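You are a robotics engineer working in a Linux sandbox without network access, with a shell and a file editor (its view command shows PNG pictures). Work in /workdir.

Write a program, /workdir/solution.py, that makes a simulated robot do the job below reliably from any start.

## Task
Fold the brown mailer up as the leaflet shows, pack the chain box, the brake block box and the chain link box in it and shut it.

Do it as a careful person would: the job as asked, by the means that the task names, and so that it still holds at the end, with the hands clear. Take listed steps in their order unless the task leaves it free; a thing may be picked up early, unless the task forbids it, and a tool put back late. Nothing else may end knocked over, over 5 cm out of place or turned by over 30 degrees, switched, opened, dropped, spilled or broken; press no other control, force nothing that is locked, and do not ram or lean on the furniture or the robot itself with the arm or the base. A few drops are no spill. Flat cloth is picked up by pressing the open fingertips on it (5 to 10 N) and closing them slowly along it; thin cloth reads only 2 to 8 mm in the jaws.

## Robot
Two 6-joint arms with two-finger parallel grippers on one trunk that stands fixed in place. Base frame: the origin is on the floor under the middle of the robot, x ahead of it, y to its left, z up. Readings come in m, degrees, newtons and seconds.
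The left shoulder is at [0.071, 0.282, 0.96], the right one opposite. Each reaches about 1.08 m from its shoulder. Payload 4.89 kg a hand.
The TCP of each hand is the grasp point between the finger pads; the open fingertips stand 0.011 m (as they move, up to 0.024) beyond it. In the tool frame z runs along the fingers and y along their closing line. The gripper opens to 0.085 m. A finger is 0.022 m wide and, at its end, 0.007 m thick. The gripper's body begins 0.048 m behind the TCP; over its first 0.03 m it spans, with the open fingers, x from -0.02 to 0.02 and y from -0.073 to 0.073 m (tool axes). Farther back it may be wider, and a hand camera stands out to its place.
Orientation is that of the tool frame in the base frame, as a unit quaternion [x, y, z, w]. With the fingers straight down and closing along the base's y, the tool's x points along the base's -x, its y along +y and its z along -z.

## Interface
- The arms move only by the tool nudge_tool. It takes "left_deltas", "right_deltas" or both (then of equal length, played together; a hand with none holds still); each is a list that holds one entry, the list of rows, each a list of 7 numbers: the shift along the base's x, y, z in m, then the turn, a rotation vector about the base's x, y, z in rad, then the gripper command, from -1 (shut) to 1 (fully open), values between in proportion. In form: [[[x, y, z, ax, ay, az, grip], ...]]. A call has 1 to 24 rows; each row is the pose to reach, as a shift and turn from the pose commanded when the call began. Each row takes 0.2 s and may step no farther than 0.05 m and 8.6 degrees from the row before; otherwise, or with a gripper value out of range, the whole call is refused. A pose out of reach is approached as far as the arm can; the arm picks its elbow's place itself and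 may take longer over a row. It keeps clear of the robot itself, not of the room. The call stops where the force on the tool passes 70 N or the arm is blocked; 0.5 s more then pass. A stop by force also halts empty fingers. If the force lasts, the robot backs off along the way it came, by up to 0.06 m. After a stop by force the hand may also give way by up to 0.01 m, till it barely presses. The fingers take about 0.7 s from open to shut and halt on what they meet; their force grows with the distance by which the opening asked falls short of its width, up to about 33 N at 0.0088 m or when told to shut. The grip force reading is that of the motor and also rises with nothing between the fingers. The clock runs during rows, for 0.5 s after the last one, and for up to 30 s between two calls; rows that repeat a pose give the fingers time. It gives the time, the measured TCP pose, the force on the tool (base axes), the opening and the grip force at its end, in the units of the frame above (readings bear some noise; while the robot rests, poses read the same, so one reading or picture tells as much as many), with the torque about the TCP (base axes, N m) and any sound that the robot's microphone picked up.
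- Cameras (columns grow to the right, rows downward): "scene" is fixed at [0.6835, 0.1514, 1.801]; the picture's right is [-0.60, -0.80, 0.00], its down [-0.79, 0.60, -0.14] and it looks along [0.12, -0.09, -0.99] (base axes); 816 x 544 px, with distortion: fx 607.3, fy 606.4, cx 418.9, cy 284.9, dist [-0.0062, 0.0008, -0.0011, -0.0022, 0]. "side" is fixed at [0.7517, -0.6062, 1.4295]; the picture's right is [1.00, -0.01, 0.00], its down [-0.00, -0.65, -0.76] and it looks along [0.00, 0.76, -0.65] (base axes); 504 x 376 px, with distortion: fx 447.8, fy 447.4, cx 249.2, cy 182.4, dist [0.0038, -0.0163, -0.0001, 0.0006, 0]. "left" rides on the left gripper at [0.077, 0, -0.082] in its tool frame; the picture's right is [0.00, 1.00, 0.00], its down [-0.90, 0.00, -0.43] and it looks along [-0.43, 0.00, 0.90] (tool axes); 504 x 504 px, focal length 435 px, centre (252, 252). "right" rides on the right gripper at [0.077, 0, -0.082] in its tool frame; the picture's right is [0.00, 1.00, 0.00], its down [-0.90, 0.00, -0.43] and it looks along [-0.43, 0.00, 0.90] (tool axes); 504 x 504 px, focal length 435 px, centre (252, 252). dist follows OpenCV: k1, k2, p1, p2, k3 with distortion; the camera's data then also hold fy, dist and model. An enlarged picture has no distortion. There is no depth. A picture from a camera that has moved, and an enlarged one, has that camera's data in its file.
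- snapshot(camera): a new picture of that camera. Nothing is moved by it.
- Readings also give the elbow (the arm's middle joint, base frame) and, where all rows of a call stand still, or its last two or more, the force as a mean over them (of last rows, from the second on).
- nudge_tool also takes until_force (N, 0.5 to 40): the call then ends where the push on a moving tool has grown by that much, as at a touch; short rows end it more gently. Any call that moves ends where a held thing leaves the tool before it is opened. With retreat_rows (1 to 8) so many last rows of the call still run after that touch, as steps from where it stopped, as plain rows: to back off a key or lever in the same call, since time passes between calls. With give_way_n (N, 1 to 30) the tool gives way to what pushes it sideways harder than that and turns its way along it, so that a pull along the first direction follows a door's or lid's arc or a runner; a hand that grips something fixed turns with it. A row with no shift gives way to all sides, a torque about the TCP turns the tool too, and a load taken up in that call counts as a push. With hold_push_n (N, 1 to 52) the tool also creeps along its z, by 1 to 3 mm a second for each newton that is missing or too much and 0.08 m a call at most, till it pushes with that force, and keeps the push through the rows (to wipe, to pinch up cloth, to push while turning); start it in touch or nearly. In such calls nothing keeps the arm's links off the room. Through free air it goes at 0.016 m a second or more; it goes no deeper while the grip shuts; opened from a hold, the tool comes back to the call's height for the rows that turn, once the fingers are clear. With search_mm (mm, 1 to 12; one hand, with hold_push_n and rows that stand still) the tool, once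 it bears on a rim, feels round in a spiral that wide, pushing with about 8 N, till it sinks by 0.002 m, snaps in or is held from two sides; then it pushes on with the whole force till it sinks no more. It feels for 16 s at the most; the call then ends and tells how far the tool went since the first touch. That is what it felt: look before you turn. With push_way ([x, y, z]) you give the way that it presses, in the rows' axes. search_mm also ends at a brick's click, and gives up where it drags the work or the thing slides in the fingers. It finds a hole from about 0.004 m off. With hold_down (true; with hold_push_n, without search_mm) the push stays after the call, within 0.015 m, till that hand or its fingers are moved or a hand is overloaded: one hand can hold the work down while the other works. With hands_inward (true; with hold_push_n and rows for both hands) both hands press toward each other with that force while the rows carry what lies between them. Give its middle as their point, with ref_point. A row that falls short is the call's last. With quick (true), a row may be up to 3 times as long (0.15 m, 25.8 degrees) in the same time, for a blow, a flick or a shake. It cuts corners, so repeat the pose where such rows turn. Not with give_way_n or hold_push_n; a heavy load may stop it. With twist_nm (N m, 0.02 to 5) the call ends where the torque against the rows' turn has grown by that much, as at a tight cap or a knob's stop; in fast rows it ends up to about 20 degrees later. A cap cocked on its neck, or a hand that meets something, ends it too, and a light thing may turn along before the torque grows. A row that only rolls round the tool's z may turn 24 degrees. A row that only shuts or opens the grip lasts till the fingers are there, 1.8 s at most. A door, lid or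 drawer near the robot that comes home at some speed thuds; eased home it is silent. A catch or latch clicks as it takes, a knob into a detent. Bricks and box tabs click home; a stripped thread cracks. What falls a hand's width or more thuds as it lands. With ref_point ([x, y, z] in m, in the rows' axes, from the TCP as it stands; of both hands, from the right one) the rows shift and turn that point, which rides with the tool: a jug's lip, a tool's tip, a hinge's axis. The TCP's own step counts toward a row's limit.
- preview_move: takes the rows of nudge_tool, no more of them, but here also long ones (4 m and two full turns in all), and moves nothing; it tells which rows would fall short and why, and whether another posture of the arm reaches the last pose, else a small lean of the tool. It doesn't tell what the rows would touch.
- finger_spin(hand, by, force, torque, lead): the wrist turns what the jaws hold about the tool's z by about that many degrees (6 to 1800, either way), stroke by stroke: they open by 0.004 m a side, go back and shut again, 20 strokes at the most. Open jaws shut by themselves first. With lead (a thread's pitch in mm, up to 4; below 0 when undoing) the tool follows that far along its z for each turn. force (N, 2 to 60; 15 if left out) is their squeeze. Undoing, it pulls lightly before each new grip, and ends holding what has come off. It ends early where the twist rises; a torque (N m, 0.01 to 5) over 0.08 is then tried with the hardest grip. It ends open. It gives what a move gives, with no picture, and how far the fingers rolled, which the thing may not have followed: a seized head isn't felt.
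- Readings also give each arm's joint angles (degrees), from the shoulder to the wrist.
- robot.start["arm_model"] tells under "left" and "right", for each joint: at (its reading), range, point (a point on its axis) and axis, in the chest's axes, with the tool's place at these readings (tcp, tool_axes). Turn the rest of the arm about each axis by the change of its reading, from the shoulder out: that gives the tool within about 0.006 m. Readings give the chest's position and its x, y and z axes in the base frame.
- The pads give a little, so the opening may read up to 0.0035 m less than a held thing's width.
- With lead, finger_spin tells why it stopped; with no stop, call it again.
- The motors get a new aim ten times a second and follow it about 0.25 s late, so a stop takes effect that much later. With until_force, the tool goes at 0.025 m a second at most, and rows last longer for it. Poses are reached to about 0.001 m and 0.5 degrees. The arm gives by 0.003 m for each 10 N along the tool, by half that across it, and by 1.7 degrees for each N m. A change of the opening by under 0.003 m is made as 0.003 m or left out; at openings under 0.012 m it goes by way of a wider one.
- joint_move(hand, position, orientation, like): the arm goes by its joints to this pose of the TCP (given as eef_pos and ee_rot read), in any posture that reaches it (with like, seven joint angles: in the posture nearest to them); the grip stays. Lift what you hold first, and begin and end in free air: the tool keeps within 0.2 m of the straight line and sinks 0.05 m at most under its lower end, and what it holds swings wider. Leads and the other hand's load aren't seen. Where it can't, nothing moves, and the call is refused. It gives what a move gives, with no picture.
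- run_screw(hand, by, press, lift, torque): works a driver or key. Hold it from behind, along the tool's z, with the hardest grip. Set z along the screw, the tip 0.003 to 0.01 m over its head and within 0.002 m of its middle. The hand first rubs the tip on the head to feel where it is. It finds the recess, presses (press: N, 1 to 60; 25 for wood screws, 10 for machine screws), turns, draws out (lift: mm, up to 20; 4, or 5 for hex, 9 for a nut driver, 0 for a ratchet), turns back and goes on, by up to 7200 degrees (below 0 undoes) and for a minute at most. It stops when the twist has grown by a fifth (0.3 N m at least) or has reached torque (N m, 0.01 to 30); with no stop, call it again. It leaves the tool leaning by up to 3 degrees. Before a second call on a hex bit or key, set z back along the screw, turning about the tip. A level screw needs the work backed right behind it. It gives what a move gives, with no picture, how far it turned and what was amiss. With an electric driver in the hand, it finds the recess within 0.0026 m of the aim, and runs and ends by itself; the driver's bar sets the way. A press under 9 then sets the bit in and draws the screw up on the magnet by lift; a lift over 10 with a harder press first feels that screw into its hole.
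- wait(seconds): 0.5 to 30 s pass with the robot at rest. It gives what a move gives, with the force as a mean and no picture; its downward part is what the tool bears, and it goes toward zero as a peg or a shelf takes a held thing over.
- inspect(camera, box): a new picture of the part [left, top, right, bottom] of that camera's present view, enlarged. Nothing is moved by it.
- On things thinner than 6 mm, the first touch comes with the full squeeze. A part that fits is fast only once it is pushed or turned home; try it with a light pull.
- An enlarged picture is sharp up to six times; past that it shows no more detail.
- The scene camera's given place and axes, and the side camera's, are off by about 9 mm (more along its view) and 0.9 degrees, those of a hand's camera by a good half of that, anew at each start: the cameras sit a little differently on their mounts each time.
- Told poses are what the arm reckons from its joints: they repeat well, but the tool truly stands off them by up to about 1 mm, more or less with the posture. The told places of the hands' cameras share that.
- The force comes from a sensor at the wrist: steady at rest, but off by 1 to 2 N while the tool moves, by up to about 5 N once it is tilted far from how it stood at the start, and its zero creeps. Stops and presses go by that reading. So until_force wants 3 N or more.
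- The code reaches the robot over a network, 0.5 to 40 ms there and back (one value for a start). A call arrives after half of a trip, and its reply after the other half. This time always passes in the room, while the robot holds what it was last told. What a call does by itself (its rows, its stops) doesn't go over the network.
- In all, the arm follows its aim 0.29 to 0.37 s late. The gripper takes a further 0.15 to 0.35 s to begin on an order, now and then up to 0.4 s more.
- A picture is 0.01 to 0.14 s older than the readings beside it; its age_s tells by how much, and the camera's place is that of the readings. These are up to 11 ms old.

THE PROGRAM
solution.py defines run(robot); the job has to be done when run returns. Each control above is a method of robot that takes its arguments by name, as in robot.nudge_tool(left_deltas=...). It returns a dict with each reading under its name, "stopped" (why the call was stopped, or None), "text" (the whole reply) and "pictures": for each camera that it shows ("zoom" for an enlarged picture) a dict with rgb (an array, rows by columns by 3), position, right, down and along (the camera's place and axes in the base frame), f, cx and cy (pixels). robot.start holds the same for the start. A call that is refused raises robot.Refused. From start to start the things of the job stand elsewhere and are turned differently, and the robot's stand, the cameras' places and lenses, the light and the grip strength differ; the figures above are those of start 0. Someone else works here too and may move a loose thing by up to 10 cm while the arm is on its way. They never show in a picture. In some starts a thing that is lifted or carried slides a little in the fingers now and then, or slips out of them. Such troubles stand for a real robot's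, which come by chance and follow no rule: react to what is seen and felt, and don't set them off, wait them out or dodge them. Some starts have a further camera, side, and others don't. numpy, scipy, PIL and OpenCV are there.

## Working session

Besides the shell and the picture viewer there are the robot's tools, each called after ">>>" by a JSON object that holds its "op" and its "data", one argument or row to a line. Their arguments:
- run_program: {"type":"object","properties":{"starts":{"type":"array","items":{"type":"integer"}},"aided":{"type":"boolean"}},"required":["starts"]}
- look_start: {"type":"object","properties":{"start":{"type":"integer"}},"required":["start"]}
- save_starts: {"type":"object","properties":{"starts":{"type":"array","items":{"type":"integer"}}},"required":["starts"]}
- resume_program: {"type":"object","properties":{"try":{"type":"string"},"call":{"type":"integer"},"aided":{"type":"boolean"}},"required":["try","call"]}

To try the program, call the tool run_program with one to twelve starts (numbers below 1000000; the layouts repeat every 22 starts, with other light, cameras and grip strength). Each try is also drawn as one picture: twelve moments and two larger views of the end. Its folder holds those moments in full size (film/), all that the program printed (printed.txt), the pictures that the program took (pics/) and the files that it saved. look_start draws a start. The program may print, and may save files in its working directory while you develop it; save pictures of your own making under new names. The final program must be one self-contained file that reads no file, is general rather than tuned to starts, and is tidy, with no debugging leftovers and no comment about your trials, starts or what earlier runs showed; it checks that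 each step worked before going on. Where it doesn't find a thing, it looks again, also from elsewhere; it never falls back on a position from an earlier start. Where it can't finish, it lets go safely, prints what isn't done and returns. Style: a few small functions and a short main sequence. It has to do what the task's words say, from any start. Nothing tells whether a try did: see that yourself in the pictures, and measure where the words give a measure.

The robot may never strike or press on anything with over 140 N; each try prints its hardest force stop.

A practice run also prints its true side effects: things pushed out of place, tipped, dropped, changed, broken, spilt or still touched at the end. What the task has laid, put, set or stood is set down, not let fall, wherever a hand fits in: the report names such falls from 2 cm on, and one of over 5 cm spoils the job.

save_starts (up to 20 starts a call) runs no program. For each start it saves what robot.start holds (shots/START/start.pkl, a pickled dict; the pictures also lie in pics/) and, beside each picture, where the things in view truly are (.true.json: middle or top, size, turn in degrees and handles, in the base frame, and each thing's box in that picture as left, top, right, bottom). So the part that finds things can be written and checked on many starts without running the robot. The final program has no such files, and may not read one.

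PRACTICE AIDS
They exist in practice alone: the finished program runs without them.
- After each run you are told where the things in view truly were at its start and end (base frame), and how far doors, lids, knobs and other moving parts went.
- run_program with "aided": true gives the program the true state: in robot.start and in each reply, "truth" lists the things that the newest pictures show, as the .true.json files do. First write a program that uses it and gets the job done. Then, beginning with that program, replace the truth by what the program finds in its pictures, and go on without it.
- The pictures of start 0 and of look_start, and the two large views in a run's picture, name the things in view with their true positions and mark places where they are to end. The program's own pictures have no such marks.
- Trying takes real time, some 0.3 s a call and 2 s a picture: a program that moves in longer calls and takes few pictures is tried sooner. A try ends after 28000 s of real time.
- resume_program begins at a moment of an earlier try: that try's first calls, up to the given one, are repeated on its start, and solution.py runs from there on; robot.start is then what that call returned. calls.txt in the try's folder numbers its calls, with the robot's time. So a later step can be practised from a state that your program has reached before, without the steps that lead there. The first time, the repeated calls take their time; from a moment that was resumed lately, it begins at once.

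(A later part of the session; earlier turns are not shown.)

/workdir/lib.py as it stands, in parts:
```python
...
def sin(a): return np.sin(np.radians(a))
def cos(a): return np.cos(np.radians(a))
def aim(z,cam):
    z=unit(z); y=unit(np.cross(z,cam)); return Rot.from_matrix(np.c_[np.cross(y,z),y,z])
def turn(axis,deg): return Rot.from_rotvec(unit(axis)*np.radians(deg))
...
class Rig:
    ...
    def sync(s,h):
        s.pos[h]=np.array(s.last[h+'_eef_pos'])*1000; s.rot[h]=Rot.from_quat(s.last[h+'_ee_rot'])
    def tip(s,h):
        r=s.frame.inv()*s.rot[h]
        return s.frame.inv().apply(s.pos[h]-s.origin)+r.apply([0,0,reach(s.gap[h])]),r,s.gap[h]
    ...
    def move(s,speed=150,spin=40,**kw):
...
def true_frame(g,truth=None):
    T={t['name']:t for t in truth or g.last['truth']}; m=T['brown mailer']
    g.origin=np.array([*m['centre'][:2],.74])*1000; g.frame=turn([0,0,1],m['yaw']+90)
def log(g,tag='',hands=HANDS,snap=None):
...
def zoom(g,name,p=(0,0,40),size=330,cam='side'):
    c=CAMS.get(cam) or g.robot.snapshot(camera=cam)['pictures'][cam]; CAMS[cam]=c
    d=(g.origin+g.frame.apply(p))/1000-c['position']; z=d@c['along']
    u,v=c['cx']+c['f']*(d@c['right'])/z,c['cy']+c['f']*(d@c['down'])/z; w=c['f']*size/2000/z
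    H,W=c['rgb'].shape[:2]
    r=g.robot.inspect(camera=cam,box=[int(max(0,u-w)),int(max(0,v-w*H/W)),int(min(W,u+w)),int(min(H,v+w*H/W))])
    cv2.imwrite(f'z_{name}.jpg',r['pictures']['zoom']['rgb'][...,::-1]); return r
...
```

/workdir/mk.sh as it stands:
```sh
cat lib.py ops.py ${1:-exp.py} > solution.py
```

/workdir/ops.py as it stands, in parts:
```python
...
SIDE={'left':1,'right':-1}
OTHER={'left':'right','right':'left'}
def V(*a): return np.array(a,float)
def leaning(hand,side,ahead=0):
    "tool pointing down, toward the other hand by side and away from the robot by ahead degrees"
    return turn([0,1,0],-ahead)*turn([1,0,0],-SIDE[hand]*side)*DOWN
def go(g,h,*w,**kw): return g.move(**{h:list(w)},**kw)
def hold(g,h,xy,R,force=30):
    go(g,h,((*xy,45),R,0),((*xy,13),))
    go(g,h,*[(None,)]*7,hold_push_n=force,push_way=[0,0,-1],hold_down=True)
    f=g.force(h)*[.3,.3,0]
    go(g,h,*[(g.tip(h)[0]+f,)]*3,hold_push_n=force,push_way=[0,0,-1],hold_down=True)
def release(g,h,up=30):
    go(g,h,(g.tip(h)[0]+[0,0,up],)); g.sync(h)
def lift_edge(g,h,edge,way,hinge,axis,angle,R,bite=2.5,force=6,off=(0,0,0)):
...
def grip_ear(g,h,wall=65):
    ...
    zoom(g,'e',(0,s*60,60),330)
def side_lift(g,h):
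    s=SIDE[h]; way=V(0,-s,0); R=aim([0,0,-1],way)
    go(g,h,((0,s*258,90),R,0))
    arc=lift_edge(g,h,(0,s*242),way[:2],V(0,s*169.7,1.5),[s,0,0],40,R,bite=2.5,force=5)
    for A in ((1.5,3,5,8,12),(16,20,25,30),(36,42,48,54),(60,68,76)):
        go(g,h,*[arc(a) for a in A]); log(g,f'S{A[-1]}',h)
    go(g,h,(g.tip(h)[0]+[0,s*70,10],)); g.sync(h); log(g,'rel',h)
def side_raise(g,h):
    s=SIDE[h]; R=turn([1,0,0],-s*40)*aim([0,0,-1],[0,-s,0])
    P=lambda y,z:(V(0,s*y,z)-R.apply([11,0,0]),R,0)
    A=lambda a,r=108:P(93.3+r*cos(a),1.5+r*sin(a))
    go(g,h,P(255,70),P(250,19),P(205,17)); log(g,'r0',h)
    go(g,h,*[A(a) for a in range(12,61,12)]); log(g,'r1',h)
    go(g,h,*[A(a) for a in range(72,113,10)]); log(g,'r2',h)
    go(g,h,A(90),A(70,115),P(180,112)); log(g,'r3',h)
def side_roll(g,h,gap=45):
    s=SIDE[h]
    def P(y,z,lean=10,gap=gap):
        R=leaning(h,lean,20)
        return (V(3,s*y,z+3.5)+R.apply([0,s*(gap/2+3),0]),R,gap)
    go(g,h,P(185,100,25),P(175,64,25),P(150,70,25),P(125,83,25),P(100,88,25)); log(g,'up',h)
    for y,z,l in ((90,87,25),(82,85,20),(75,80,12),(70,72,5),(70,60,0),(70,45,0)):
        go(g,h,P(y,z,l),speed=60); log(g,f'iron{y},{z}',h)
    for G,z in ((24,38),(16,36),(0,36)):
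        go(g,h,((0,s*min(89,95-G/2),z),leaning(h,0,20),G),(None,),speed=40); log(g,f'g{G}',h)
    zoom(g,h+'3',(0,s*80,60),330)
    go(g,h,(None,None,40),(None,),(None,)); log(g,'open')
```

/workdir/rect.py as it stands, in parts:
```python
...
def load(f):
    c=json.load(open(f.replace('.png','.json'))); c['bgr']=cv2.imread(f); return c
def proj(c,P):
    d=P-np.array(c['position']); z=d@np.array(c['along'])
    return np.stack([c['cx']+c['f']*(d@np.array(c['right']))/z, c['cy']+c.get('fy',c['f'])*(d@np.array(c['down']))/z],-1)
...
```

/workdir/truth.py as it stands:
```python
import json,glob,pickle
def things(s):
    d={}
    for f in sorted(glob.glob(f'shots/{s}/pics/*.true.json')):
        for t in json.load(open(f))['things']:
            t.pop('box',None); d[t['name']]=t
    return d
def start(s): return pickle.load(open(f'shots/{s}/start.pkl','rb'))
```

View /workdir/start0/pics/000_scene.png

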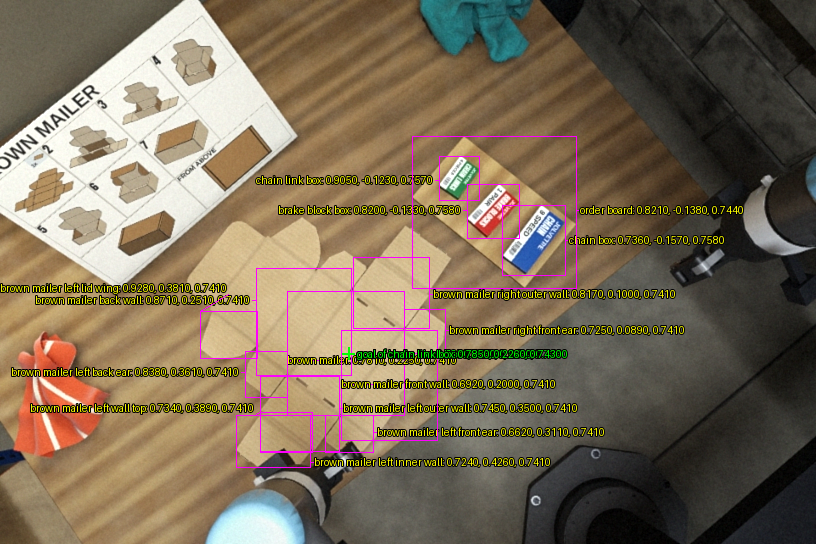

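```bash
cd /workdir && ls runs tmp pics | head -120; cat runs/022_start12/log.txt; tail -12 runs/022_start12/calls.txt; python3 -c "
import truth
for t in truth.things(12): print(t)
"
```

```text
pics:

runs:
003_start0
004_start0
005_start12
006_start12
007_start12
008_start12
009_start12
010_start12
011_start12
012_start12
013_start12
014_start12
015_start12
016_start12
017_start12
018_start12
019_start12
020_start12
021_start12
022_start12
023_start12
024_start12
025_start12
026_start12
027_start12
028_start12
029_start12
030_start12

tmp:
a.jpg
a.png
b.jpg
m.jpg
m0.jpg
m1.jpg
start t=9 L(-6.3,-0.1,25.2) F(-0.4,0.4,-0.6) o85.3 M=0,0,2y-1t0
hold t=18 L(149.5,110.1,81.2) F(-0.2,-0.0,-0.2) o0.0 R(-41.8,0.1,9.8) F(-1.3,-0.2,29.1) o0.0 M=0,0,1y-1t0
down t=22 L(241.4,101.9,1.6) F(1.0,0.2,0.6) o0.0
edge t=25 L(238.3,100.7,2.7) F(7.7,1.6,-0.9) o0.0 M=0,0,2y-1t0
set t=28 L(220.6,101.4,58.4) F(9.4,4.6,2.3) o0.0 M=0,0,1y-1t0 bw=2 l=31 llw=11
rest t=32 L(238.2,101.5,2.3) F(0.4,0.3,-0.9) o0.0 M=0,0,2y-1t0 bw=0 l=7 llw=1
up t=36 L(-10.5,101.3,126.2) F(0.4,-0.3,0.4) o0.0 R(-42.1,0.1,9.8) F(-1.7,-0.5,29.8) o0.0 bw=111 fw=1 l=23 llw=5
130 t=38 L(24.1,65.3,56.7) F(1.8,1.1,1.9) o0.0 R(-41.8,-0.1,9.8) F(-1.4,-1.2,28.9) o0.0 M=0,-1,1y-1t0 bw=130 l=9 llw=1
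141 t=38 L(18.5,65.5,48.4) F(2.6,-0.1,9.4) o0.0 R(-41.9,-0.2,9.8) F(-1.3,-0.9,29.1) o0.0 bw=138 l=-2 lbe=-5 tf=-1
rel t=42 L(128.8,201.2,142.5) F(0.4,0.1,-0.2) o0.0 R(-41.8,-0.1,9.8) F(-0.6,-1.2,29.5) o0.0 bw=65 lbe=-1 rbe=-1
hold t=51 L(-150.0,46.9,59.6) F(-0.0,0.2,-0.5) o0.0 R(25.1,-18.8,4.8) F(-0.2,-0.0,28.9) o0.0 M=0,0,1y-1t0 l=8
under t=53 L(-134.1,45.6,-18.7) F(-1.9,0.3,-2.6) o0.0 R(25.1,-18.8,4.8) F(-0.6,0.4,29.2) o0.0
141 t=57 L(-27.6,45.7,38.1) F(-6.7,-0.5,3.9) o0.0 R(25.6,-19.0,4.9) F(1.6,0.6,27.9) o0.0 bw=64 fw=138 lfe=-5 rfe=-5
rel t=59 L(-115.4,45.9,77.9) F(-1.2,0.4,-2.1) o0.0 R(25.5,-19.0,4.9) F(1.3,0.1,28.7) o0.0 fw=69 lfe=-1 rfe=-1
ear0 t=64 L(-95.4,126.6,17.3) F(2.4,0.4,1.3) o0.0
ear1 t=66 L(-22.0,88.9,17.6) F(2.6,1.8,1.6) o0.0 fw=79 lfe=99
ear2 t=68 L(-37.6,46.8,17.4) F(3.9,1.6,2.0) o0.0 fw=62 lfe=163
ear3 t=71 L(-29.4,185.1,39.1) F(2.1,0.5,0.6) o0.0 lfe=83
ear0 t=74 L(95.1,126.7,17.7) F(1.6,1.7,0.4) o0.0
ear1 t=77 L(22.0,89.1,17.9) F(1.9,1.6,-0.7) o0.0 bw=76 lbe=98
ear2 t=79 L(38.2,47.0,18.1) F(1.0,1.4,0.0) o0.0 bw=56 lbe=159
ear3 t=81 L(29.9,185.8,39.7) F(2.2,0.0,0.9) o0.0 lbe=81
hold t=91 L(0.7,6.7,3.5) F(-1.5,0.2,27.8) o0.0 R(3.9,-189.1,111.3) F(-0.4,0.6,-0.8) o0.0 M=0,0,1y-2t0
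ear0 t=93 R(-95.7,-125.7,19.0) F(-0.7,0.5,-1.5) o0.0
ear1 t=96 R(-22.0,-88.1,19.0) F(-0.7,-0.8,-1.8) o0.0 fw=75 rfe=100
ear2 t=98 R(-37.8,-46.6,18.0) F(0.4,-0.3,-2.5) o0.0 fw=62 rfe=162
ear3 t=101 R(-30.4,-185.0,40.4) F(-0.7,0.9,-0.9) o0.0 rfe=82
ear0 t=103 R(95.6,-126.2,17.8) F(-0.5,0.6,-1.5) o0.0
ear1 t=105 R(22.4,-88.5,17.9) F(-0.5,-0.5,-0.6) o0.0 bw=77 rbe=99
ear2 t=107 R(37.8,-46.5,17.8) F(-1.7,0.2,-0.5) o0.0 bw=58 rbe=160
ear3 t=109 R(29.6,-185.1,40.0) F(-0.3,1.0,-1.3) o0.0 rbe=82
prop t=112 R(-69.8,-65.1,54.1) F(-4.2,-0.0,-1.1) o0.0 M=1,1,1y1t0 fw=85 lfe=79
prop t=119 R(57.0,-101.0,150.6) F(5.4,0.1,-1.5) o0.0 M=1,1,1y0t0 bw=78 fw=69 l=29 lbe=78 rlw=19
propped t=121 R(134.8,-210.1,135.0) F(-0.7,0.3,-0.9) o0.0 bw=66 l=13 rlw=5
down t=127 R(0.2,-257.0,-0.1) F(-1.1,-0.3,1.9) o0.0
edge t=130 R(0.3,-254.0,0.3) F(-0.6,-5.8,0.9) o0.0
S12 t=132 R(0.1,-252.6,14.3) F(-1.0,-10.3,0.8) o0.0 riw=6 rwt=5
S30 t=133 R(0.1,-245.4,35.9) F(-3.1,-9.2,2.7) o0.0 riw=15 rwt=14
S54 t=135 R(-0.2,-224.8,59.6) F(-4.2,-6.4,7.3) o0.0 riw=44 rwt=11
S76 t=136 R(-0.3,-199.0,71.5) F(-3.1,-2.5,4.9) o0.0 riw=67 rwt=10
rel t=137 R(-0.0,-268.2,79.1) F(-0.4,0.1,0.9) o0.0 riw=30 rwt=0
r0 t=140 R(0.6,-213.7,10.5) F(-0.6,-0.4,-1.3) o0.0 riw=36 row=1 rwt=2
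r1 t=142 R(0.2,-156.0,87.9) F(-0.6,-1.1,-1.4) o0.0 riw=45 row=44 rwt=6
r2 t=143 R(-0.3,-61.1,96.2) F(-0.4,-0.9,2.0) o0.0 bw=65 fw=68 rbe=101 rfe=102 riw=52 row=95 rwt=9
r3 t=145 R(-0.3,-188.4,104.8) F(-0.7,0.8,-0.7) o0.0 rbe=82 rfe=82 riw=31 row=43 rwt=1
ears76 t=153 L(0.2,93.5,73.9) F(0.5,0.5,6.9) o78.1 M=0,1,2y0t0 bw=67 fw=69 lbe=77
ears66 t=157 L(0.4,93.8,71.4) F(0.8,0.0,6.7) o67.3 bw=73 l=12 lbe=76
ears56 t=160 L(0.4,93.7,69.9) F(0.4,0.1,6.9) o56.9 bw=77 lfe=80
ears46 t=163 L(0.4,93.4,68.6) F(-0.3,0.2,7.5) o46.1 bw=81 l=6 lbe=77 llw=-2
ears36 t=166 L(0.7,93.4,67.3) F(-1.0,0.2,7.4) o37.1 bw=84 l=3 llw=-3
ears26 t=169 L(0.3,93.4,66.0) F(-1.9,0.1,7.4) o27.7 bw=86 l=-1
ears t=172 L(0.1,93.7,57.1) F(-2.3,0.1,6.5) o29.2 bw=92 l=-13 lbe=76 llw=-4 row=40
76 155.0 s nudge_tool
77 156.7 s nudge_tool
78 158.0 s nudge_tool
79 159.7 s nudge_tool
80 161.0 s nudge_tool
81 162.7 s nudge_tool
82 164.0 s nudge_tool
83 165.7 s nudge_tool
84 167.4 s nudge_tool
85 169.2 s nudge_tool
86 171.9 s nudge_tool
87 172.0 s inspect
brown mailer
chain box
brown mailer inside
brake block box
chain link box
brown mailer left front ear
brown mailer front wall
brown mailer left outer wall
brown mailer left wall top
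order board
brown mailer left inner wall
brown mailer right front ear
brown mailer left back ear
brown mailer back wall
brown mailer right outer wall
brown mailer right inner wall
```

```bash
cd /workdir && sed -n 40,62p runs/022_start12/calls.txt && cat >> ops.py <<'EOF'
def preset(g,h):
    s=SIDE[h]; o=OTHER[h]; way=V(0,-s,0); R=aim([0,0,-1],way); RH=leaning(o,32,0)
    release(g,o,40)
    g.move(**{o:[((0,s*20,100),RH,0),((0,s*125,100),)],h:[((0,s*258,90),),((0,s*258,90),R,0)]})
    hold(g,o,(0,s*125),RH); log(g,'hold')
    arc=lift_edge(g,h,(0,s*242),way[:2],V(0,s*169.7,1.5),[s,0,0],40,R,bite=2.5,force=5)
    p=g.tip(h)[0]; off=V(0,p[1]-s*253,p[2])
    go(g,h,*[arc(a) for a in (1.5,3,5,8,12,16,20,25,30,36,42,48,54,60)]); log(g,'S60',h)
    go(g,h,(g.tip(h)[0]+[0,s*50,5],)); g.sync(h); log(g,'rel',h)
    W=turn([1,0,0],-s*28)*R
    P=lambda y,z:(V(0,s*y,z)+off-W.apply([11,0,0]),W,0)
    A=lambda a,r:P(166.3+r*cos(a),1.5+r*sin(a))
    go(g,h,P(255,30),P(250,11.2),P(215,11.2),P(182,11.2)); log(g,'in',h)
    for a,r in ((45,15),(65,15),(85,16),(105,17),(120,18),(135,19)):
        go(g,h,A(a,r),speed=30); log(g,f'A{a}')
    zoom(g,h+'i',(0,s*150,40),330)
    go(g,h,P(200,25),P(250,50)); log(g,'out',h)
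EOF
cat > exp.py <<'EOF'
def run(robot):
    g=Rig(robot); g.last=robot.wait(seconds=.5); true_frame(g); log(g,'start')
    preset(g,'right')
EOF
sh mk.sh
```

```text
40 82.0 s nudge_tool
41 84.6 s nudge_tool
42 87.3 s nudge_tool
43 89.4 s nudge_tool
44 90.7 s nudge_tool
45 93.0 s nudge_tool
46 96.5 s nudge_tool
47 98.5 s nudge_tool
48 100.6 s nudge_tool
49 102.9 s nudge_tool
50 105.4 s nudge_tool
51 107.3 s nudge_tool
52 109.4 s nudge_tool
53 112.5 s nudge_tool
54 118.0 s nudge_tool
55 118.9 s nudge_tool
56 121.0 s nudge_tool
57 124.2 s nudge_tool
58 125.7 s nudge_tool
59 127.3 s nudge_tool
60 128.2 s nudge_tool
61 130.1 s nudge_tool
62 131.8 s nudge_tool
```

>>> {"op": "resume_program", "data": {
  "try": "022_start12",
  "call": 52,
  "aided": true
}}

```text
start 12: the program ran to its end; ended at 142 s after 22 calls; force stops 0; side effects: mailer right side is still touched; picture: runs/031_start12/film.png
truly, at the start (base frame, m): brown mailer middle [0.752, 0.211, 0.741], turned -90.0 degrees; chain box middle [0.687, -0.18, 0.758], turned 104.0 degrees; brown mailer inside top [0.756, 0.211, 0.743], turned -90.0 degrees; brake block box middle [0.772, -0.157, 0.758], turned 99.0 degrees; chain link box middle [0.857, -0.148, 0.757], turned 106.0 degrees; brown mailer left front ear middle [0.661, 0.326, 0.741], turned to -0.0 degrees (shut 90.0, open 0.0); brown mailer front wall middle [0.66, 0.211, 0.741], turned to 0.0 degrees (shut 90.0, open 0.0); brown mailer left outer wall middle [0.752, 0.341, 0.741], turned to -0.0 degrees (shut 90.0, open 0.0); brown mailer left wall top middle [0.752, 0.381, 0.741], turned to 0.0 degrees (shut 90.0, open 0.0); order board middle [0.773, -0.162, 0.744], turned 102.0 degrees; brown mailer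 left inner wall middle [0.752, 0.42, 0.741], turned to 0.0 degrees (shut 90.0, open 0.0); brown mailer right front ear middle [0.661, 0.096, 0.741], turned to -0.0 degrees (shut 90.0, open 0.0); brown mailer left back ear middle [0.844, 0.327, 0.741], turned to 0.0 degrees (shut 90.0, open 0.0); brown mailer back wall middle [0.846, 0.212, 0.741], turned to -0.0 degrees (shut 90.0, open 0.0); brown mailer right outer wall middle [0.753, 0.081, 0.741], turned to -0.0 degrees (shut 90.0, open 0.0); brown mailer right inner wall middle [0.753, 0.002, 0.741], turned to 0.0 degrees (shut 90.0, open 0.0)
truly, at the end (base frame, m): brown mailer middle [0.703, 0.217, 0.742], turned -90.0 degrees; chain box middle [0.687, -0.18, 0.758], turned 104.0 degrees; brown mailer inside top [0.707, 0.217, 0.743], turned -90.0 degrees; brake block box middle [0.772, -0.157, 0.758], turned 99.0 degrees; chain link box middle [0.857, -0.148, 0.757], turned 106.0 degrees; brown mailer right outer wall middle [0.703, 0.087, 0.741], turned to -0.0 degrees (shut 90.0, open 0.0); brown mailer right front ear middle [0.652, 0.124, 0.784], turned to 82.5 degrees (shut 90.0, open 0.0); brown mailer right wall top middle [0.703, 0.047, 0.742], turned to 1.2 degrees (shut 90.0, open 0.0); brown mailer right back ear middle [0.757, 0.124, 0.785], turned to 81.6 degrees (shut 90.0, open 0.0); brown mailer right inner wall middle [0.703, 0.025, 0.772], turned to 57.5 degrees (shut 90.0, open 0.0); brown mailer front wall middle [0.629, 0.217, 0.773], turned to 62.0 degrees (shut 90.0, open 0.0); brown mailer back wall middle [0.779, 0.217, 0.773], turned to 57.9 degrees (shut 90.0, open 0.0); order board middle [0.773, -0.162, 0.744], turned 102.0 degrees; brown mailer right lid wing middle [0.821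, 0.108, 0.853], turned to 0.0 degrees (shut 90.0, open 0.0); brown mailer lid middle [0.821, 0.217, 0.853], turned to 7.7 degrees (shut 90.0, open 0.0); brown mailer left front ear middle [0.652, 0.31, 0.784], turned to 82.7 degrees (shut 90.0, open 0.0)
truly, parts that move: brown mailer left front ear turns from 90 (shut) to 0 (open) degrees: -0 at the start, -4.9 to 162.7 on the way, 82.7 at the end; brown mailer front wall turns from 90 (shut) to 0 (open) degrees: 0 at the start, 0 to 138 on the way, 62 at the end; brown mailer left outer wall turns from 90 (shut) to 0 (open) degrees: -0 at the start, -0 to 0.4 on the way, 0 at the end; brown mailer left wall top turns from 90 (shut) to 0 (open) degrees: 0 at the start, 0 to 0 on the way, -0 at the end; brown mailer left inner wall turns from 90 (shut) to 0 (open) degrees: 0 at the start, 0 to 0 on the way, -0 at the end; brown mailer right front ear turns from 90 (shut) to 0 (open) degrees: -0 at the start, -4.9 to 162 on the way, 82.5 at the end; brown mailer left back ear turns from 90 (shut) to 0 (open) degrees: 0 at the start, -5.4 to 159.3 on the way, 81 at the end; brown mailer back wall turns from 90 (shut) to 0 (open) degrees: -0 at the start, -0 to 138 on the way, 57.9 at the end
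```

```bash
cd /workdir && ./L && ./M
```

```text
== /workdir/runs/031_start12
start t=110 L(0.7,6.6,3.3) F(-1.9,0.2,30.0) o0.0 R(30.0,-184.8,40.5) F(-0.3,1.2,-1.4) o0.0 M=0,0,1y-2t0 bw=58 fw=62 lbe=81 lfe=83 rbe=82 rfe=82
hold t=122 L(0.1,-125.2,3.6) F(-0.8,-1.3,29.0) o0.0 R(0.4,-257.9,90.6) F(-0.7,-0.0,-0.2) o0.0 M=-1,0,2y-2t0 l=8
down t=125 R(0.5,-258.0,-0.1) F(0.6,0.1,1.7) o0.0
edge t=128 R(0.4,-254.6,0.1) F(-0.4,-5.9,-0.2) o0.0
S60 t=131 R(0.2,-218.7,64.0) F(-2.5,-5.1,5.7) o0.0 M=-1,0,2y-1t0 riw=50 rwt=11
rel t=132 R(0.3,-267.2,66.8) F(0.1,-0.2,0.6) o0.0 riw=20 rwt=0
in t=135 R(1.9,-199.7,22.2) F(-8.1,-22.1,32.5) o0.0 M=-2,3,1y-1t0 riw=58
A45 t=136 L(1.0,-122.9,3.6) F(0.0,5.2,30.4) o0.0 R(1.8,-196.8,23.7) F(-8.4,-28.0,34.7) o0.0 riw=62
A65 t=136 L(1.2,-121.6,3.6) F(0.5,8.5,30.6) o0.0 R(2.5,-194.7,24.2) F(-6.9,-32.6,31.4) o0.0 M=-2,4,2y0t0 riw=63
A85 t=137 L(1.6,-119.5,3.6) F(-0.0,12.7,30.4) o0.0 R(3.3,-190.6,24.7) F(-5.9,-34.6,27.6) o0.0 M=-2,8,2y0t0 riw=64
A105 t=138 L(1.8,-118.3,3.3) F(0.6,16.4,30.5) o0.0 R(-0.5,-173.9,12.0) F(-0.2,-4.3,-1.0) o0.0 M=-2,9,2y0t0 riw=82 rwt=12
A120 t=139 L(1.8,-118.3,3.2) F(-0.7,15.1,30.2) o0.0 R(-0.5,-169.6,11.7) F(-1.0,-5.1,-0.3) o0.0 riw=99
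A135 t=140 L(1.7,-118.3,3.3) F(-0.6,14.8,30.2) o0.0 R(-0.2,-165.3,10.1) F(-1.4,-5.6,0.9) o0.0 riw=116 rwt=11
out t=142 R(-0.3,-261.2,44.0) F(-0.6,0.3,-0.9) o0.0 M=-2,8,2y0t0 riw=58 rwt=1
```

```bash
cd /workdir && python3 - <<'EOF'
s=open('ops.py').read()
i=s.index("    W=turn([1,0,0],-s*28)*R")
s=s[:i]+'''    W=turn([1,0,0],-s*40)*R
    P=lambda y,z:(V(0,s*y,z)+off-W.apply([11,0,0]),W,0)
    A=lambda a,r:P(166.3+r*cos(a),1.5+r*sin(a))
    go(g,h,P(255,30),P(250,15),P(228,15),A(25,64),A(40,62),A(54,60),A(52,45),A(48,30),A(41,20.4)); log(g,'in',h)
    for a,r in ((55,21.5),(70,22.5),(85,23),(100,23.5),(115,24),(130,24)):
        go(g,h,A(a,r),speed=30); log(g,f'A{a}')
    zoom(g,h+'i',(0,s*150,40),330)
    go(g,h,P(200,30),P(250,50)); log(g,'out',h)
'''
open('ops.py','w').write(s)
EOF
sh mk.sh
```

```text
(no output)
```

>>> {"op": "resume_program", "data": {
  "try": "022_start12",
  "call": 52,
  "aided": true
}}

```text
start 12: the program ran to its end; ended at 143 s after 22 calls; force stops 0; side effects: mailer right side is still touched; picture: runs/032_start12/film.png
truly, at the start (base frame, m): brown mailer middle [0.752, 0.211, 0.741], turned -90.0 degrees; chain box middle [0.687, -0.18, 0.758], turned 104.0 degrees; brown mailer inside top [0.756, 0.211, 0.743], turned -90.0 degrees; brake block box middle [0.772, -0.157, 0.758], turned 99.0 degrees; chain link box middle [0.857, -0.148, 0.757], turned 106.0 degrees; brown mailer left front ear middle [0.661, 0.326, 0.741], turned to -0.0 degrees (shut 90.0, open 0.0); brown mailer front wall middle [0.66, 0.211, 0.741], turned to 0.0 degrees (shut 90.0, open 0.0); brown mailer left outer wall middle [0.752, 0.341, 0.741], turned to -0.0 degrees (shut 90.0, open 0.0); brown mailer left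 wall top middle [0.752, 0.381, 0.741], turned to 0.0 degrees (shut 90.0, open 0.0); order board middle [0.773, -0.162, 0.744], turned 102.0 degrees; brown mailer left inner wall middle [0.752, 0.42, 0.741], turned to 0.0 degrees (shut 90.0, open 0.0); brown mailer right front ear middle [0.661, 0.096, 0.741], turned to -0.0 degrees (shut 90.0, open 0.0); brown mailer left back ear middle [0.844, 0.327, 0.741], turned to 0.0 degrees (shut 90.0, open 0.0); brown mailer back wall middle [0.846, 0.212, 0.741], turned to -0.0 degrees (shut 90.0, open 0.0); brown mailer right outer wall middle [0.753, 0.081, 0.741], turned to -0.0 degrees (shut 90.0, open 0.0); brown mailer right inner wall middle [0.753, 0.002, 0.741], turned to 0.0 degrees (shut 90.0, open 0.0)
truly, at the end (base frame, m): brown mailer middle [0.704, 0.209, 0.742], turned -91.0 degrees; chain box middle [0.687, -0.18, 0.758], turned 104.0 degrees; brown mailer inside top [0.708, 0.209, 0.743], turned -91.0 degrees; brake block box middle [0.772, -0.157, 0.758], turned 99.0 degrees; chain link box middle [0.857, -0.148, 0.757], turned 106.0 degrees; brown mailer right outer wall middle [0.701, 0.079, 0.741], turned to -0.0 degrees (shut 90.0, open 0.0); brown mailer right front ear middle [0.651, 0.118, 0.784], turned to 82.5 degrees (shut 90.0, open 0.0); brown mailer right wall top middle [0.7, 0.04, 0.744], turned to 40.5 degrees (shut 90.0, open 0.0); brown mailer right back ear middle [0.756, 0.114, 0.785], turned to 81.6 degrees (shut 90.0, open 0.0); brown mailer right inner wall middle [0.7, 0.023, 0.778], turned to 24.0 degrees (shut 90.0, open 0.0); brown mailer front wall middle [0.631, 0.211, 0.773], turned to 62.0 degrees (shut 90.0, open 0.0); order board middle [0.773, -0.162, 0.744], turned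 102.0 degrees; brown mailer back wall middle [0.78, 0.207, 0.773], turned to 57.9 degrees (shut 90.0, open 0.0); brown mailer right lid wing middle [0.819, 0.097, 0.853], turned to 0.0 degrees (shut 90.0, open 0.0); brown mailer lid middle [0.822, 0.206, 0.853], turned to 7.7 degrees (shut 90.0, open 0.0); brown mailer left front ear middle [0.656, 0.304, 0.784], turned to 82.8 degrees (shut 90.0, open 0.0)
truly, parts that move: brown mailer left front ear turns from 90 (shut) to 0 (open) degrees: -0 at the start, -0 to 82.8 on the way, 82.8 at the end; brown mailer front wall turns from 90 (shut) to 0 (open) degrees: 0 at the start, 0 to 62 on the way, 62 at the end; brown mailer left outer wall turns from 90 (shut) to 0 (open) degrees: -0 at the start, -0 to -0 on the way, 0 at the end; brown mailer left wall top turns from 90 (shut) to 0 (open) degrees: 0 at the start, 0 to 0 on the way, 0 at the end; brown mailer left inner wall turns from 90 (shut) to 0 (open) degrees: 0 at the start, 0 to 0 on the way, 0 at the end; brown mailer right front ear turns from 90 (shut) to 0 (open) degrees: -0 at the start, -0 to 82.5 on the way, 82.5 at the end; brown mailer left back ear turns from 90 (shut) to 0 (open) degrees: 0 at the start, 0 to 81 on the way, 81 at the end; brown mailer back wall turns from 90 (shut) to 0 (open) degrees: -0 at the start, -0 to 57.9 on the way, 57.9 at the end
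```

```bash
cd /workdir && ./L && ./M
```

```text
== /workdir/runs/032_start12
start t=110 L(0.7,6.6,3.3) F(-1.9,0.2,30.0) o0.0 R(30.0,-184.8,40.5) F(-0.3,1.2,-1.4) o0.0 M=0,0,1y-2t0 bw=58 fw=62 lbe=81 lfe=83 rbe=82 rfe=82
hold t=122 L(0.1,-125.2,3.6) F(-0.8,-1.3,29.0) o0.0 R(0.4,-257.9,90.6) F(-0.7,-0.0,-0.2) o0.0 M=-1,0,2y-2t0 l=8
down t=125 R(0.5,-258.0,-0.1) F(0.6,0.1,1.7) o0.0
edge t=128 R(0.4,-254.6,0.1) F(-0.4,-5.9,-0.2) o0.0
S60 t=131 R(0.0,-218.8,63.7) F(-3.2,-4.8,5.5) o0.0 M=-1,0,2y-1t0 riw=50 rwt=11
rel t=132 R(0.4,-266.9,66.6) F(0.1,-0.3,0.6) o0.0 riw=20 rwt=0
in t=136 R(-0.5,-192.1,8.2) F(-0.0,-2.5,-1.4) o0.0 riw=43 rwt=10
A55 t=136 L(0.0,-125.0,3.6) F(-0.6,-1.1,28.6) o0.0 R(-0.6,-190.0,10.2) F(-1.7,-4.2,-3.4) o0.0 riw=46 rwt=15
A70 t=137 L(0.0,-125.0,3.6) F(-0.8,-1.3,28.7) o0.0 R(-0.6,-185.3,13.8) F(-0.8,-3.6,-4.9) o0.0 riw=48 rwt=29
A85 t=138 L(0.0,-125.0,3.6) F(-1.0,-1.2,28.6) o0.0 R(-0.5,-179.3,16.3) F(-0.6,-3.7,-2.3) o0.0 rwt=45
A100 t=139 L(0.0,-125.0,3.6) F(-0.8,-1.3,28.6) o0.0 R(-0.5,-173.4,17.3) F(-0.8,-3.8,-2.5) o0.0 rwt=60
A115 t=140 L(0.0,-125.0,3.6) F(-0.2,-1.2,28.7) o0.0 R(-0.2,-166.9,16.2) F(-1.9,-3.1,-1.1) o0.0 riw=47 rwt=77
A130 t=142 L(0.2,-124.9,3.8) F(-1.3,-0.4,29.7) o0.0 R(-0.5,-165.6,16.0) F(-3.8,-12.9,6.2) o0.0 riw=40 rwt=85
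out t=143 R(-0.4,-260.0,42.5) F(-0.4,0.1,-1.0) o0.0 riw=24 rwt=40
```

```bash
cd /workdir
python3 - <<'EOF'
s=open('ops.py').read()
i=s.index("def side_lift"); j=s.index("def preset")
s=s[:i]+s[j:]+'''def side_raise(g,h):
    s=SIDE[h]; way=V(0,-s,0); R=aim([0,0,-1],way); X=-10
    go(g,h,((X,s*240,50),R,0),((X,s*225,6),),((X,s*190,6),)); log(g,'r0',h)
    go(g,h,*[(None,)]*6,hold_push_n=6,push_way=list(g.frame.apply(way))); log(g,'edge',h); g.sync(h)
    p=g.tip(h)[0]; r=abs(p[1])-11-93.3
    A=lambda a:(V(X,s*(93.3+11+(r-2*min(1,a/6))*cos(a)),min(52,6+r*sin(a)-max(0,a-30)*.3)),)
    for Q in ((3,6,10,15,20),(26,32,38,44),(50,56,62,70),(78,86,92)):
        go(g,h,*[A(a) for a in Q]); log(g,f'r{Q[-1]}',h)
    go(g,h,((X,s*170,52),),((X,s*260,60),)); log(g,'rel',h)
def side_roll(g,h):
    s=SIDE[h]; X=-8
    def P(y,z,lean=45,gap=58):
        R=leaning(h,lean,10)
        return (V(X,s*y,z)-R.apply([0,s*gap/2,0]),R,gap)
    go(g,h,P(270,50),P(205,25),P(165,40),P(135,45)); log(g,'a',h)
    go(g,h,P(115,55),P(96,58)); log(g,'b',h)
    go(g,h,P(96,56,30),P(96,53,15,56),P(96,50,0,50)); log(g,'c',h)
    for G in (35,22,14,10,6):
        go(g,h,P(95.5 if G>10 else 90+G/2,46,0,G),(None,),speed=40); log(g,f'g{G}',h)
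    zoom(g,h+'3',(0,s*80,60),330)
'''
open('ops.py','w').write(s)
EOF
cat > exp.py <<'EOF'
def run(robot):
    g=Rig(robot); g.last=robot.wait(seconds=.5); true_frame(g); log(g,'start')
    go(g,'left',((0,-80,80),),((0,0,130),)); g.sync('left'); true_frame(g)
    grip_ear(g,'left',58); side_raise(g,'right'); side_roll(g,'right')
EOF
sh mk.sh; tail -2 runs/032_start12/calls.txt
```

```text
73 141.6 s inspect
74 143.2 s nudge_tool
```

>>> {"op": "resume_program", "data": {
  "try": "032_start12",
  "call": 74,
  "aided": true
}}

```text
start 12: the program ran to its end; ended at 184 s after 24 calls; force stops 0; side effects: mailer is still touched; mailer lid is still touched; mailer left dust is still touched; mailer left back ear is still touched; mailer right side is still touched; mailer right inner is still touched; picture: runs/033_start12/film.png
truly, at the start (base frame, m): brown mailer middle [0.752, 0.211, 0.741], turned -90.0 degrees; chain box middle [0.687, -0.18, 0.758], turned 104.0 degrees; brown mailer inside top [0.756, 0.211, 0.743], turned -90.0 degrees; brake block box middle [0.772, -0.157, 0.758], turned 99.0 degrees; chain link box middle [0.857, -0.148, 0.757], turned 106.0 degrees; brown mailer left front ear middle [0.661, 0.326, 0.741], turned to -0.0 degrees (shut 90.0, open 0.0); brown mailer front wall middle [0.66, 0.211, 0.741], turned to 0.0 degrees (shut 90.0, open 0.0); brown mailer left outer wall middle [0.752, 0.341, 0.741], turned to -0.0 degrees (shut 90.0, open 0.0); brown mailer left wall top middle [0.752, 0.381, 0.741], turned to 0.0 degrees (shut 90.0, open 0.0); order board middle [0.773, -0.162, 0.744], turned 102.0 degrees; brown mailer left inner wall middle [0.752, 0.42, 0.741], turned to 0.0 degrees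 (shut 90.0, open 0.0); brown mailer right front ear middle [0.661, 0.096, 0.741], turned to -0.0 degrees (shut 90.0, open 0.0); brown mailer left back ear middle [0.844, 0.327, 0.741], turned to 0.0 degrees (shut 90.0, open 0.0); brown mailer back wall middle [0.846, 0.212, 0.741], turned to -0.0 degrees (shut 90.0, open 0.0); brown mailer right outer wall middle [0.753, 0.081, 0.741], turned to -0.0 degrees (shut 90.0, open 0.0); brown mailer right inner wall middle [0.753, 0.002, 0.741], turned to 0.0 degrees (shut 90.0, open 0.0)
truly, at the end (base frame, m): brown mailer middle [0.706, 0.214, 0.741], turned -91.0 degrees; chain box middle [0.687, -0.18, 0.758], turned 104.0 degrees; brown mailer inside top [0.71, 0.214, 0.743], turned -91.0 degrees; brake block box middle [0.772, -0.157, 0.758], turned 99.0 degrees; chain link box middle [0.857, -0.148, 0.757], turned 106.0 degrees; brown mailer left back ear middle [0.738, 0.304, 0.776], turned to 88.9 degrees (shut 90.0, open 0.0); brown mailer right wall top middle [0.704, 0.123, 0.817], turned to 46.5 degrees (shut 90.0, open 0.0); brown mailer right inner wall middle [0.704, 0.14, 0.786], turned to 110.2 degrees (shut 90.0, open 0.0); brown mailer right outer wall middle [0.704, 0.121, 0.778], turned to 89.3 degrees (shut 90.0, open 0.0); brown mailer right front ear middle [0.655, 0.125, 0.784], turned to 89.1 degrees (shut 90.0, open 0.0); brown mailer left outer wall middle [0.708, 0.344, 0.741], turned to -0.0 degrees (shut 90.0, open 0.0); brown mailer right back ear middle [0.734, 0.124, 0.776], turned to 89.5 degrees (shut 90.0, open 0.0); brown mailer left front ear middle [0.659, 0.308, 0.784], turned to 82.7 degrees (shut 90.0, open 0.0); brown mailer left wall top middle [0.709, 0.384, 0.741], turned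 to 0.0 degrees (shut 90.0, open 0.0); brown mailer right lid wing middle [0.758, 0.104, 0.869], turned to -1.2 degrees (shut 90.0, open 0.0); brown mailer back wall middle [0.762, 0.213, 0.778], turned to 91.1 degrees (shut 90.0, open 0.0)
truly, parts that move: brown mailer left front ear turns from 90 (shut) to 0 (open) degrees: -0 at the start, -0 to 82.8 on the way, 82.7 at the end; brown mailer front wall turns from 90 (shut) to 0 (open) degrees: 0 at the start, 0 to 65.7 on the way, 64.7 at the end; brown mailer left outer wall turns from 90 (shut) to 0 (open) degrees: -0 at the start, -0 to 1 on the way, -0 at the end; brown mailer left wall top turns from 90 (shut) to 0 (open) degrees: 0 at the start, 0 to 0 on the way, 0 at the end; brown mailer left inner wall turns from 90 (shut) to 0 (open) degrees: 0 at the start, 0 to 0 on the way, -0 at the end; brown mailer right front ear turns from 90 (shut) to 0 (open) degrees: -0 at the start, -0 to 109.8 on the way, 89.1 at the end; brown mailer left back ear turns from 90 (shut) to 0 (open) degrees: 0 at the start, 0 to 90 on the way, 88.9 at the end; brown mailer back wall turns from 90 (shut) to 0 (open) degrees: -0 at the start, -0 to 92.4 on the way, 91.1 at the end
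```

```bash
cd /workdir && ./L && ./M
```

```text
== /workdir/runs/033_start12
start t=144 L(-0.8,-125.1,3.5) F(-1.1,-1.2,30.5) o0.0 R(-3.8,-260.1,42.7) F(-0.8,0.5,-0.9) o0.0 M=0,0,2y-1t0 bw=58 fw=62 l=8 lfe=83 rbe=82 rfe=82 riw=24 rwt=40
grip t=152 L(40.6,90.0,21.4) F(1.8,0.2,0.7) o2.9 M=0,0,4y-2t2 bw=55 l=7 lbe=90
upright t=154 L(32.2,89.5,9.3) F(-0.6,-0.4,0.8) o2.9 M=0,-1,1y-1t0 bw=88
held t=156 L(31.9,89.8,6.2) F(-9.3,-0.2,23.9) o2.9 M=1,-1,2y-1t0 bw=92
r0 t=159 R(-9.4,-190.0,6.8) F(-0.1,-0.5,-0.1) o0.0 M=1,-1,1y-1t0 riw=32 row=1 rwt=58
edge t=161 R(-9.9,-183.5,6.0) F(-0.2,-0.7,0.1) o0.0 riw=33 rwt=61
r20 t=163 R(-10.2,-178.0,32.7) F(-0.7,-2.9,-0.7) o0.0 M=1,-1,3y-1t1 bw=91 low=1 riw=27 row=15 rwt=58
r44 t=164 R(-10.3,-161.2,53.9) F(-1.0,-5.6,2.6) o0.0 M=1,-1,1y-2t0 lbe=89 low=0 rbe=86 riw=26 row=37 rwt=68
r70 t=166 R(-10.1,-135.0,64.7) F(-7.3,-17.5,24.1) o0.0 M=1,0,1y-1t0 rbe=88 rfe=102 riw=-19 row=58 rwt=124
r92 t=167 R(-9.9,-103.6,74.4) F(-8.6,-15.0,41.6) o0.0 rbe=104 rfe=110 riw=-16 row=83 rwt=104
rel t=170 R(-9.7,-258.8,60.2) F(-0.5,0.7,0.1) o0.0 M=1,0,2y-1t0 fw=66 l=1 riw=0 rwt=64
a t=175 R(-11.4,-113.7,64.9) F(-1.0,-0.3,-0.5) o58.0 rbe=88 rfe=80 riw=4 row=72 rwt=79
b t=176 R(-11.5,-75.1,77.8) F(-1.0,-1.2,-1.2) o58.3 rbe=89 rfe=89 row=88 rwt=64
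   >> ['stopped in row 6 (right hand): the held thing left the tool; the commanded pose is now the measured one']
c t=178 R(-7.9,-69.8,50.2) F(-1.7,0.2,2.0) o51.5 M=2,0,1y-1t0 fw=65 rbe=90 rfe=94 riw=61 row=90 rwt=63
g35 t=180 R(-7.8,-77.7,48.4) F(-1.0,0.5,4.8) o35.6 rfe=92 riw=79 rlw=-1 rwt=59
g22 t=181 R(-7.8,-83.4,47.9) F(0.1,3.7,4.0) o25.9 rfe=89 riw=96 row=89 rwt=55
g14 t=182 R(-7.9,-85.3,47.9) F(1.4,9.7,1.5) o22.0 riw=106 rwt=50
g10 t=183 R(-7.7,-85.6,47.9) F(1.3,12.3,1.6) o21.6 M=2,-1,1y-1t0 riw=109 rwt=48
g6 t=184 R(-7.7,-85.7,47.9) F(1.6,11.7,1.2) o21.2 riw=110 rwt=47
```

```bash
cd /workdir && for i in 023 024 025 026 027 028; do echo == $i; grep -E "ears|start|grip|upright|held" runs/${i}_start12/log.txt | cut -c1-170; done
```

```text
== 023
start t=173 L(3.3,93.0,52.2) F(-0.7,0.1,7.0) o31.3 R(-6.4,-188.8,104.4) F(-0.8,0.7,-1.1) o0.0 M=0,0,2y0t0 bw=92 fw=69 l=-13 lbe=76 lfe=80 llw=-4 riw=31 rlw=5 rwt=1
   >> ['stopped in row 2 (right hand): the held thing left the tool; the commanded pose is now the measured one']
== 024
start t=144 L(0.3,6.9,3.3) F(-2.6,2.1,29.7) o0.0 R(-3.4,-62.0,96.0) F(-0.4,-1.0,2.1) o0.0 M=0,0,1y0t0 bw=65 fw=68 lbe=78 lfe=79 rbe=101 rfe=103 riw=52 rlw=5 row=95 rwt=9
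== 025
start t=144 L(0.3,6.9,3.3) F(-2.6,2.1,29.7) o0.0 R(-3.4,-62.0,96.0) F(-0.4,-1.0,2.1) o0.0 M=0,0,1y0t0 bw=65 fw=68 lbe=78 lfe=79 rbe=101 rfe=103 riw=52 rlw=5 row=95 rwt=9
== 026
start t=144 L(0.3,6.9,3.3) F(-2.6,2.1,29.7) o0.0 R(-3.4,-62.0,96.0) F(-0.4,-1.0,2.1) o0.0 M=0,0,1y0t0 bw=65 fw=68 lbe=78 lfe=79 rbe=101 rfe=103 riw=52 rlw=5 row=95 rwt=9
   >> ['stopped in row 3 (right hand): the held thing left the tool; the commanded pose is now the measured one']
   >> ['stopped in row 3 (right hand): the held thing left the tool; the commanded pose is now the measured one']
== 027
start t=167 L(0.5,6.8,3.3) F(-0.6,2.5,29.4) o0.0 R(-0.5,-76.3,40.8) F(-0.6,4.7,0.6) o36.7 M=0,0,1y0t0 bw=64 fw=67 lbe=78 lfe=79 rbe=90 rfe=90 riw=127 rlw=5 row=90 rwt=14
== 028
start t=148 L(-0.8,5.2,80.5) F(0.8,0.4,-0.2) o0.0 R(-6.3,-188.9,104.2) F(-1.0,0.5,-0.7) o0.0 M=0,0,1y0t0 bw=65 fw=68 l=13 lbe=78 lfe=79 llw=1 rbe=82 rfe=82 riw=31 row=43 
```

View /workdir/tmp/m.jpg

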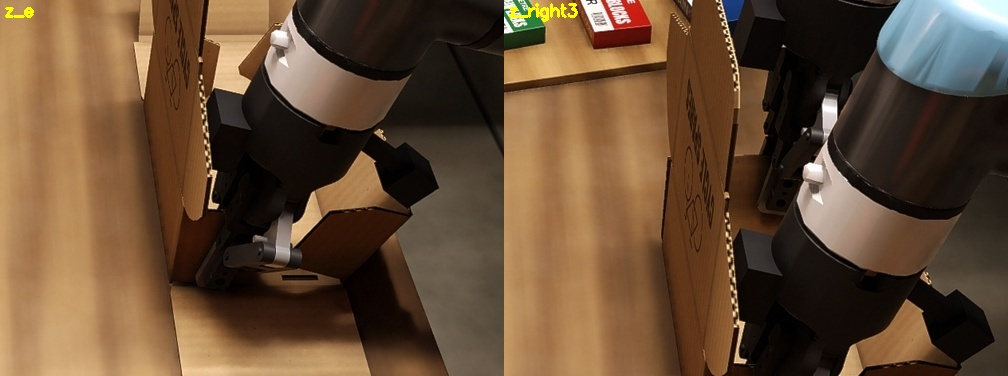

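```bash
cd /workdir
cat truth.py rect.py; python3 - <<'EOF'
import truth,numpy as np
for s in range(40):
    T=truth.things(s); m=T['brown mailer']; b=T['order board']
    a=np.radians(b['yaw']); R=np.array([[np.cos(a),-np.sin(a)],[np.sin(a),np.cos(a)]])
    C=np.array([[i*b['size'][0]/2,j*b['size'][1]/2] for i in(-1,1) for j in (-1,1)])@R.T+b['centre'][:2]
    k=C[:,1].argmax()
    print(s,np.round(m['centre'][:2],3),round(m['yaw']+90),'board',np.round(C[k],3),[ (n,np.round(t['centre'][:2],2)) for n,t in T.items() if 'cloth' in n or 'leaf' in n or 'rag' in n])
print(T['brown mailer'],T['chain box'],T['brown mailer front wall'])
EOF
```

```text
import json,glob,pickle
def things(s):
    d={}
    for f in sorted(glob.glob(f'shots/{s}/pics/*.true.json')):
        for t in json.load(open(f))['things']:
            t.pop('box',None); d[t['name']]=t
    return d
def start(s): return pickle.load(open(f'shots/{s}/start.pkl','rb'))
import numpy as np, cv2, json
def load(f):
    c=json.load(open(f.replace('.png','.json'))); c['bgr']=cv2.imread(f); return c
def proj(c,P):
    d=P-np.array(c['position']); z=d@np.array(c['along'])
    return np.stack([c['cx']+c['f']*(d@np.array(c['right']))/z, c['cy']+c.get('fy',c['f'])*(d@np.array(c['down']))/z],-1)
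def rect(c,o,a,b,ar,br,s,grid=10):
    u=np.arange(ar[0],ar[1],1/s); v=np.arange(br[0],br[1],1/s)
    P=np.array(o)+u[None,:,None]*np.array(a)/1000+v[:,None,None]*np.array(b)/1000
    q=proj(c,P).astype(np.float32)
    im=cv2.remap(c['bgr'],q[...,0]-.5,q[...,1]-.5,cv2.INTER_LINEAR)
    im=(255*(im/255.)**0.6).astype(np.uint8)
    ov=im.copy()
    for x in range(int(np.ceil(ar[0]/grid))*grid,int(ar[1]),grid):
        X=int((x-ar[0])*s); cv2.line(ov,(X,0),(X,9999),(255,255,0),1); 
    for y in range(int(np.ceil(br[0]/grid))*grid,int(br[1]),grid):
        Y=int((y-br[0])*s); cv2.line(ov,(0,Y),(9999,Y),(255,255,0),1)
    im=cv2.addWeighted(im,.75,ov,.25,0)
    for x in range(int(np.ceil(ar[0]/grid))*grid,int(ar[1]),grid):
        if x%(2*grid)==0: cv2.putText(im,str(x),(int((x-ar[0])*s),12),0,.4,(0,0,255),1)
    for y in range(int(np.ceil(br[0]/grid))*grid,int(br[1]),grid):
        if y%(2*grid)==0: cv2.putText(im,str(y),(0,int((y-br[0])*s)),0,.4,(0,0,255),1)
    return im
0 [0.781 0.225] 16 board [ 0.931 -0.036] []
1 [0.771 0.308] -12 board [0.968 0.003] []
2 [0.763 0.29 ] 17 board [ 0.669 -0.073] []
3 [0.758 0.265] -16 board [0.762 0.   ] []
4 [0.709 0.219] -4 board [ 0.937 -0.032] []
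5 [0.755 0.317] 6 board [0.702 0.048] []
6 [0.755 0.229] 15 board [ 0.671 -0.066] []
7 [0.77  0.287] 12 board [ 0.808 -0.043] []Traceback (most recent call last):
  File "<stdin>", line 3, in <module>
KeyError: 'order board'
```

```bash
cd /workdir && python3 - <<'EOF'
import truth,numpy as np,cv2,glob
from rect import *
ims=[]
for s in range(22):
    c=load(glob.glob(f'shots/{s}/pics/*scene.png')[0])
    u=np.arange(900,-500,-4.); v=np.arange(1300,480,-4.)
    P=np.stack([np.broadcast_to(v[:,None],(len(v),len(u))),np.broadcast_to(u[None],(len(v),len(u))),np.full((len(v),len(u)),740.)],-1)/1000
    q=proj(c,P).astype(np.float32); im=cv2.remap(c['bgr'],q[...,0],q[...,1],cv2.INTER_AREA)
    for y in (0,300,600): cv2.line(im,((900-y)//4,190),((900-y)//4,205),(0,255,255),1)
    cv2.line(im,(0,175),(12,175),(0,255,255),1)
    cv2.putText(im,str(s),(3,14),0,.5,(0,255,255),2); ims.append(im)
ims+= [ims[0]*0]*2
cv2.imwrite('tmp/a.jpg',np.vstack([np.hstack(ims[i:i+4]) for i in range(0,24,4)]))
for s in range(8,22):
    T=truth.things(s); m=T['brown mailer']; b=T.get('order board') or truth.things(s+22).get('order board')
    if not b: print(s,m); continue
    a=np.radians(b['yaw']); R=np.array([[np.cos(a),-np.sin(a)],[np.sin(a),np.cos(a)]])
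    C=np.array([[i*b['size'][0]/2,j*b['size'][1]/2] for i in(-1,1) for j in (-1,1)])@R.T+b['centre'][:2]
    print(s,np.round(m['centre'][:2],3),round(m['yaw']+90),'board',np.round(C[C[:,1].argmax()],3))
EOF
```

```text
8 {'name': 'brown mailer', 'centre': [0.77, 0.237, 0.741], 'size': [0.186, 0.113, 0.003], 'yaw': -28.0, 'tilt': 0, 'foot_top_z': [0.74, 0.743]}
9 [0.757 0.157] 3 board [ 0.942 -0.109]
10 [0.775 0.222] 17 board [ 0.692 -0.042]
11 [0.723 0.216] 23 board [ 0.916 -0.052]
12 [0.752 0.211] 0 board [ 0.885 -0.062]
13 [0.76  0.342] -9 board [0.677 0.041]
14 [0.769 0.22 ] 1 board [ 0.746 -0.04 ]
15 [0.757 0.11 ] 9 board [ 0.925 -0.154]
16 [0.792 0.215] 11 board [ 0.817 -0.051]
17 [0.748 0.27 ] -7 board [ 0.664 -0.021]
18 [0.738 0.224] -10 board [0.986 0.032]
19 {'name': 'brown mailer', 'centre': [0.722, 0.28, 0.741], 'size': [0.186, 0.113, 0.003], 'yaw': -75.0, 'tilt': 0, 'foot_top_z': [0.74, 0.743]}
20 [0.756 0.227] -20 board [ 0.73  -0.012]
21 {'name': 'brown mailer', 'centre': [0.733, 0.255, 0.741], 'size': [0.186, 0.113, 0.003], 'yaw': -79.0, 'tilt': 0, 'foot_top_z': [0.74, 0.743]}
```

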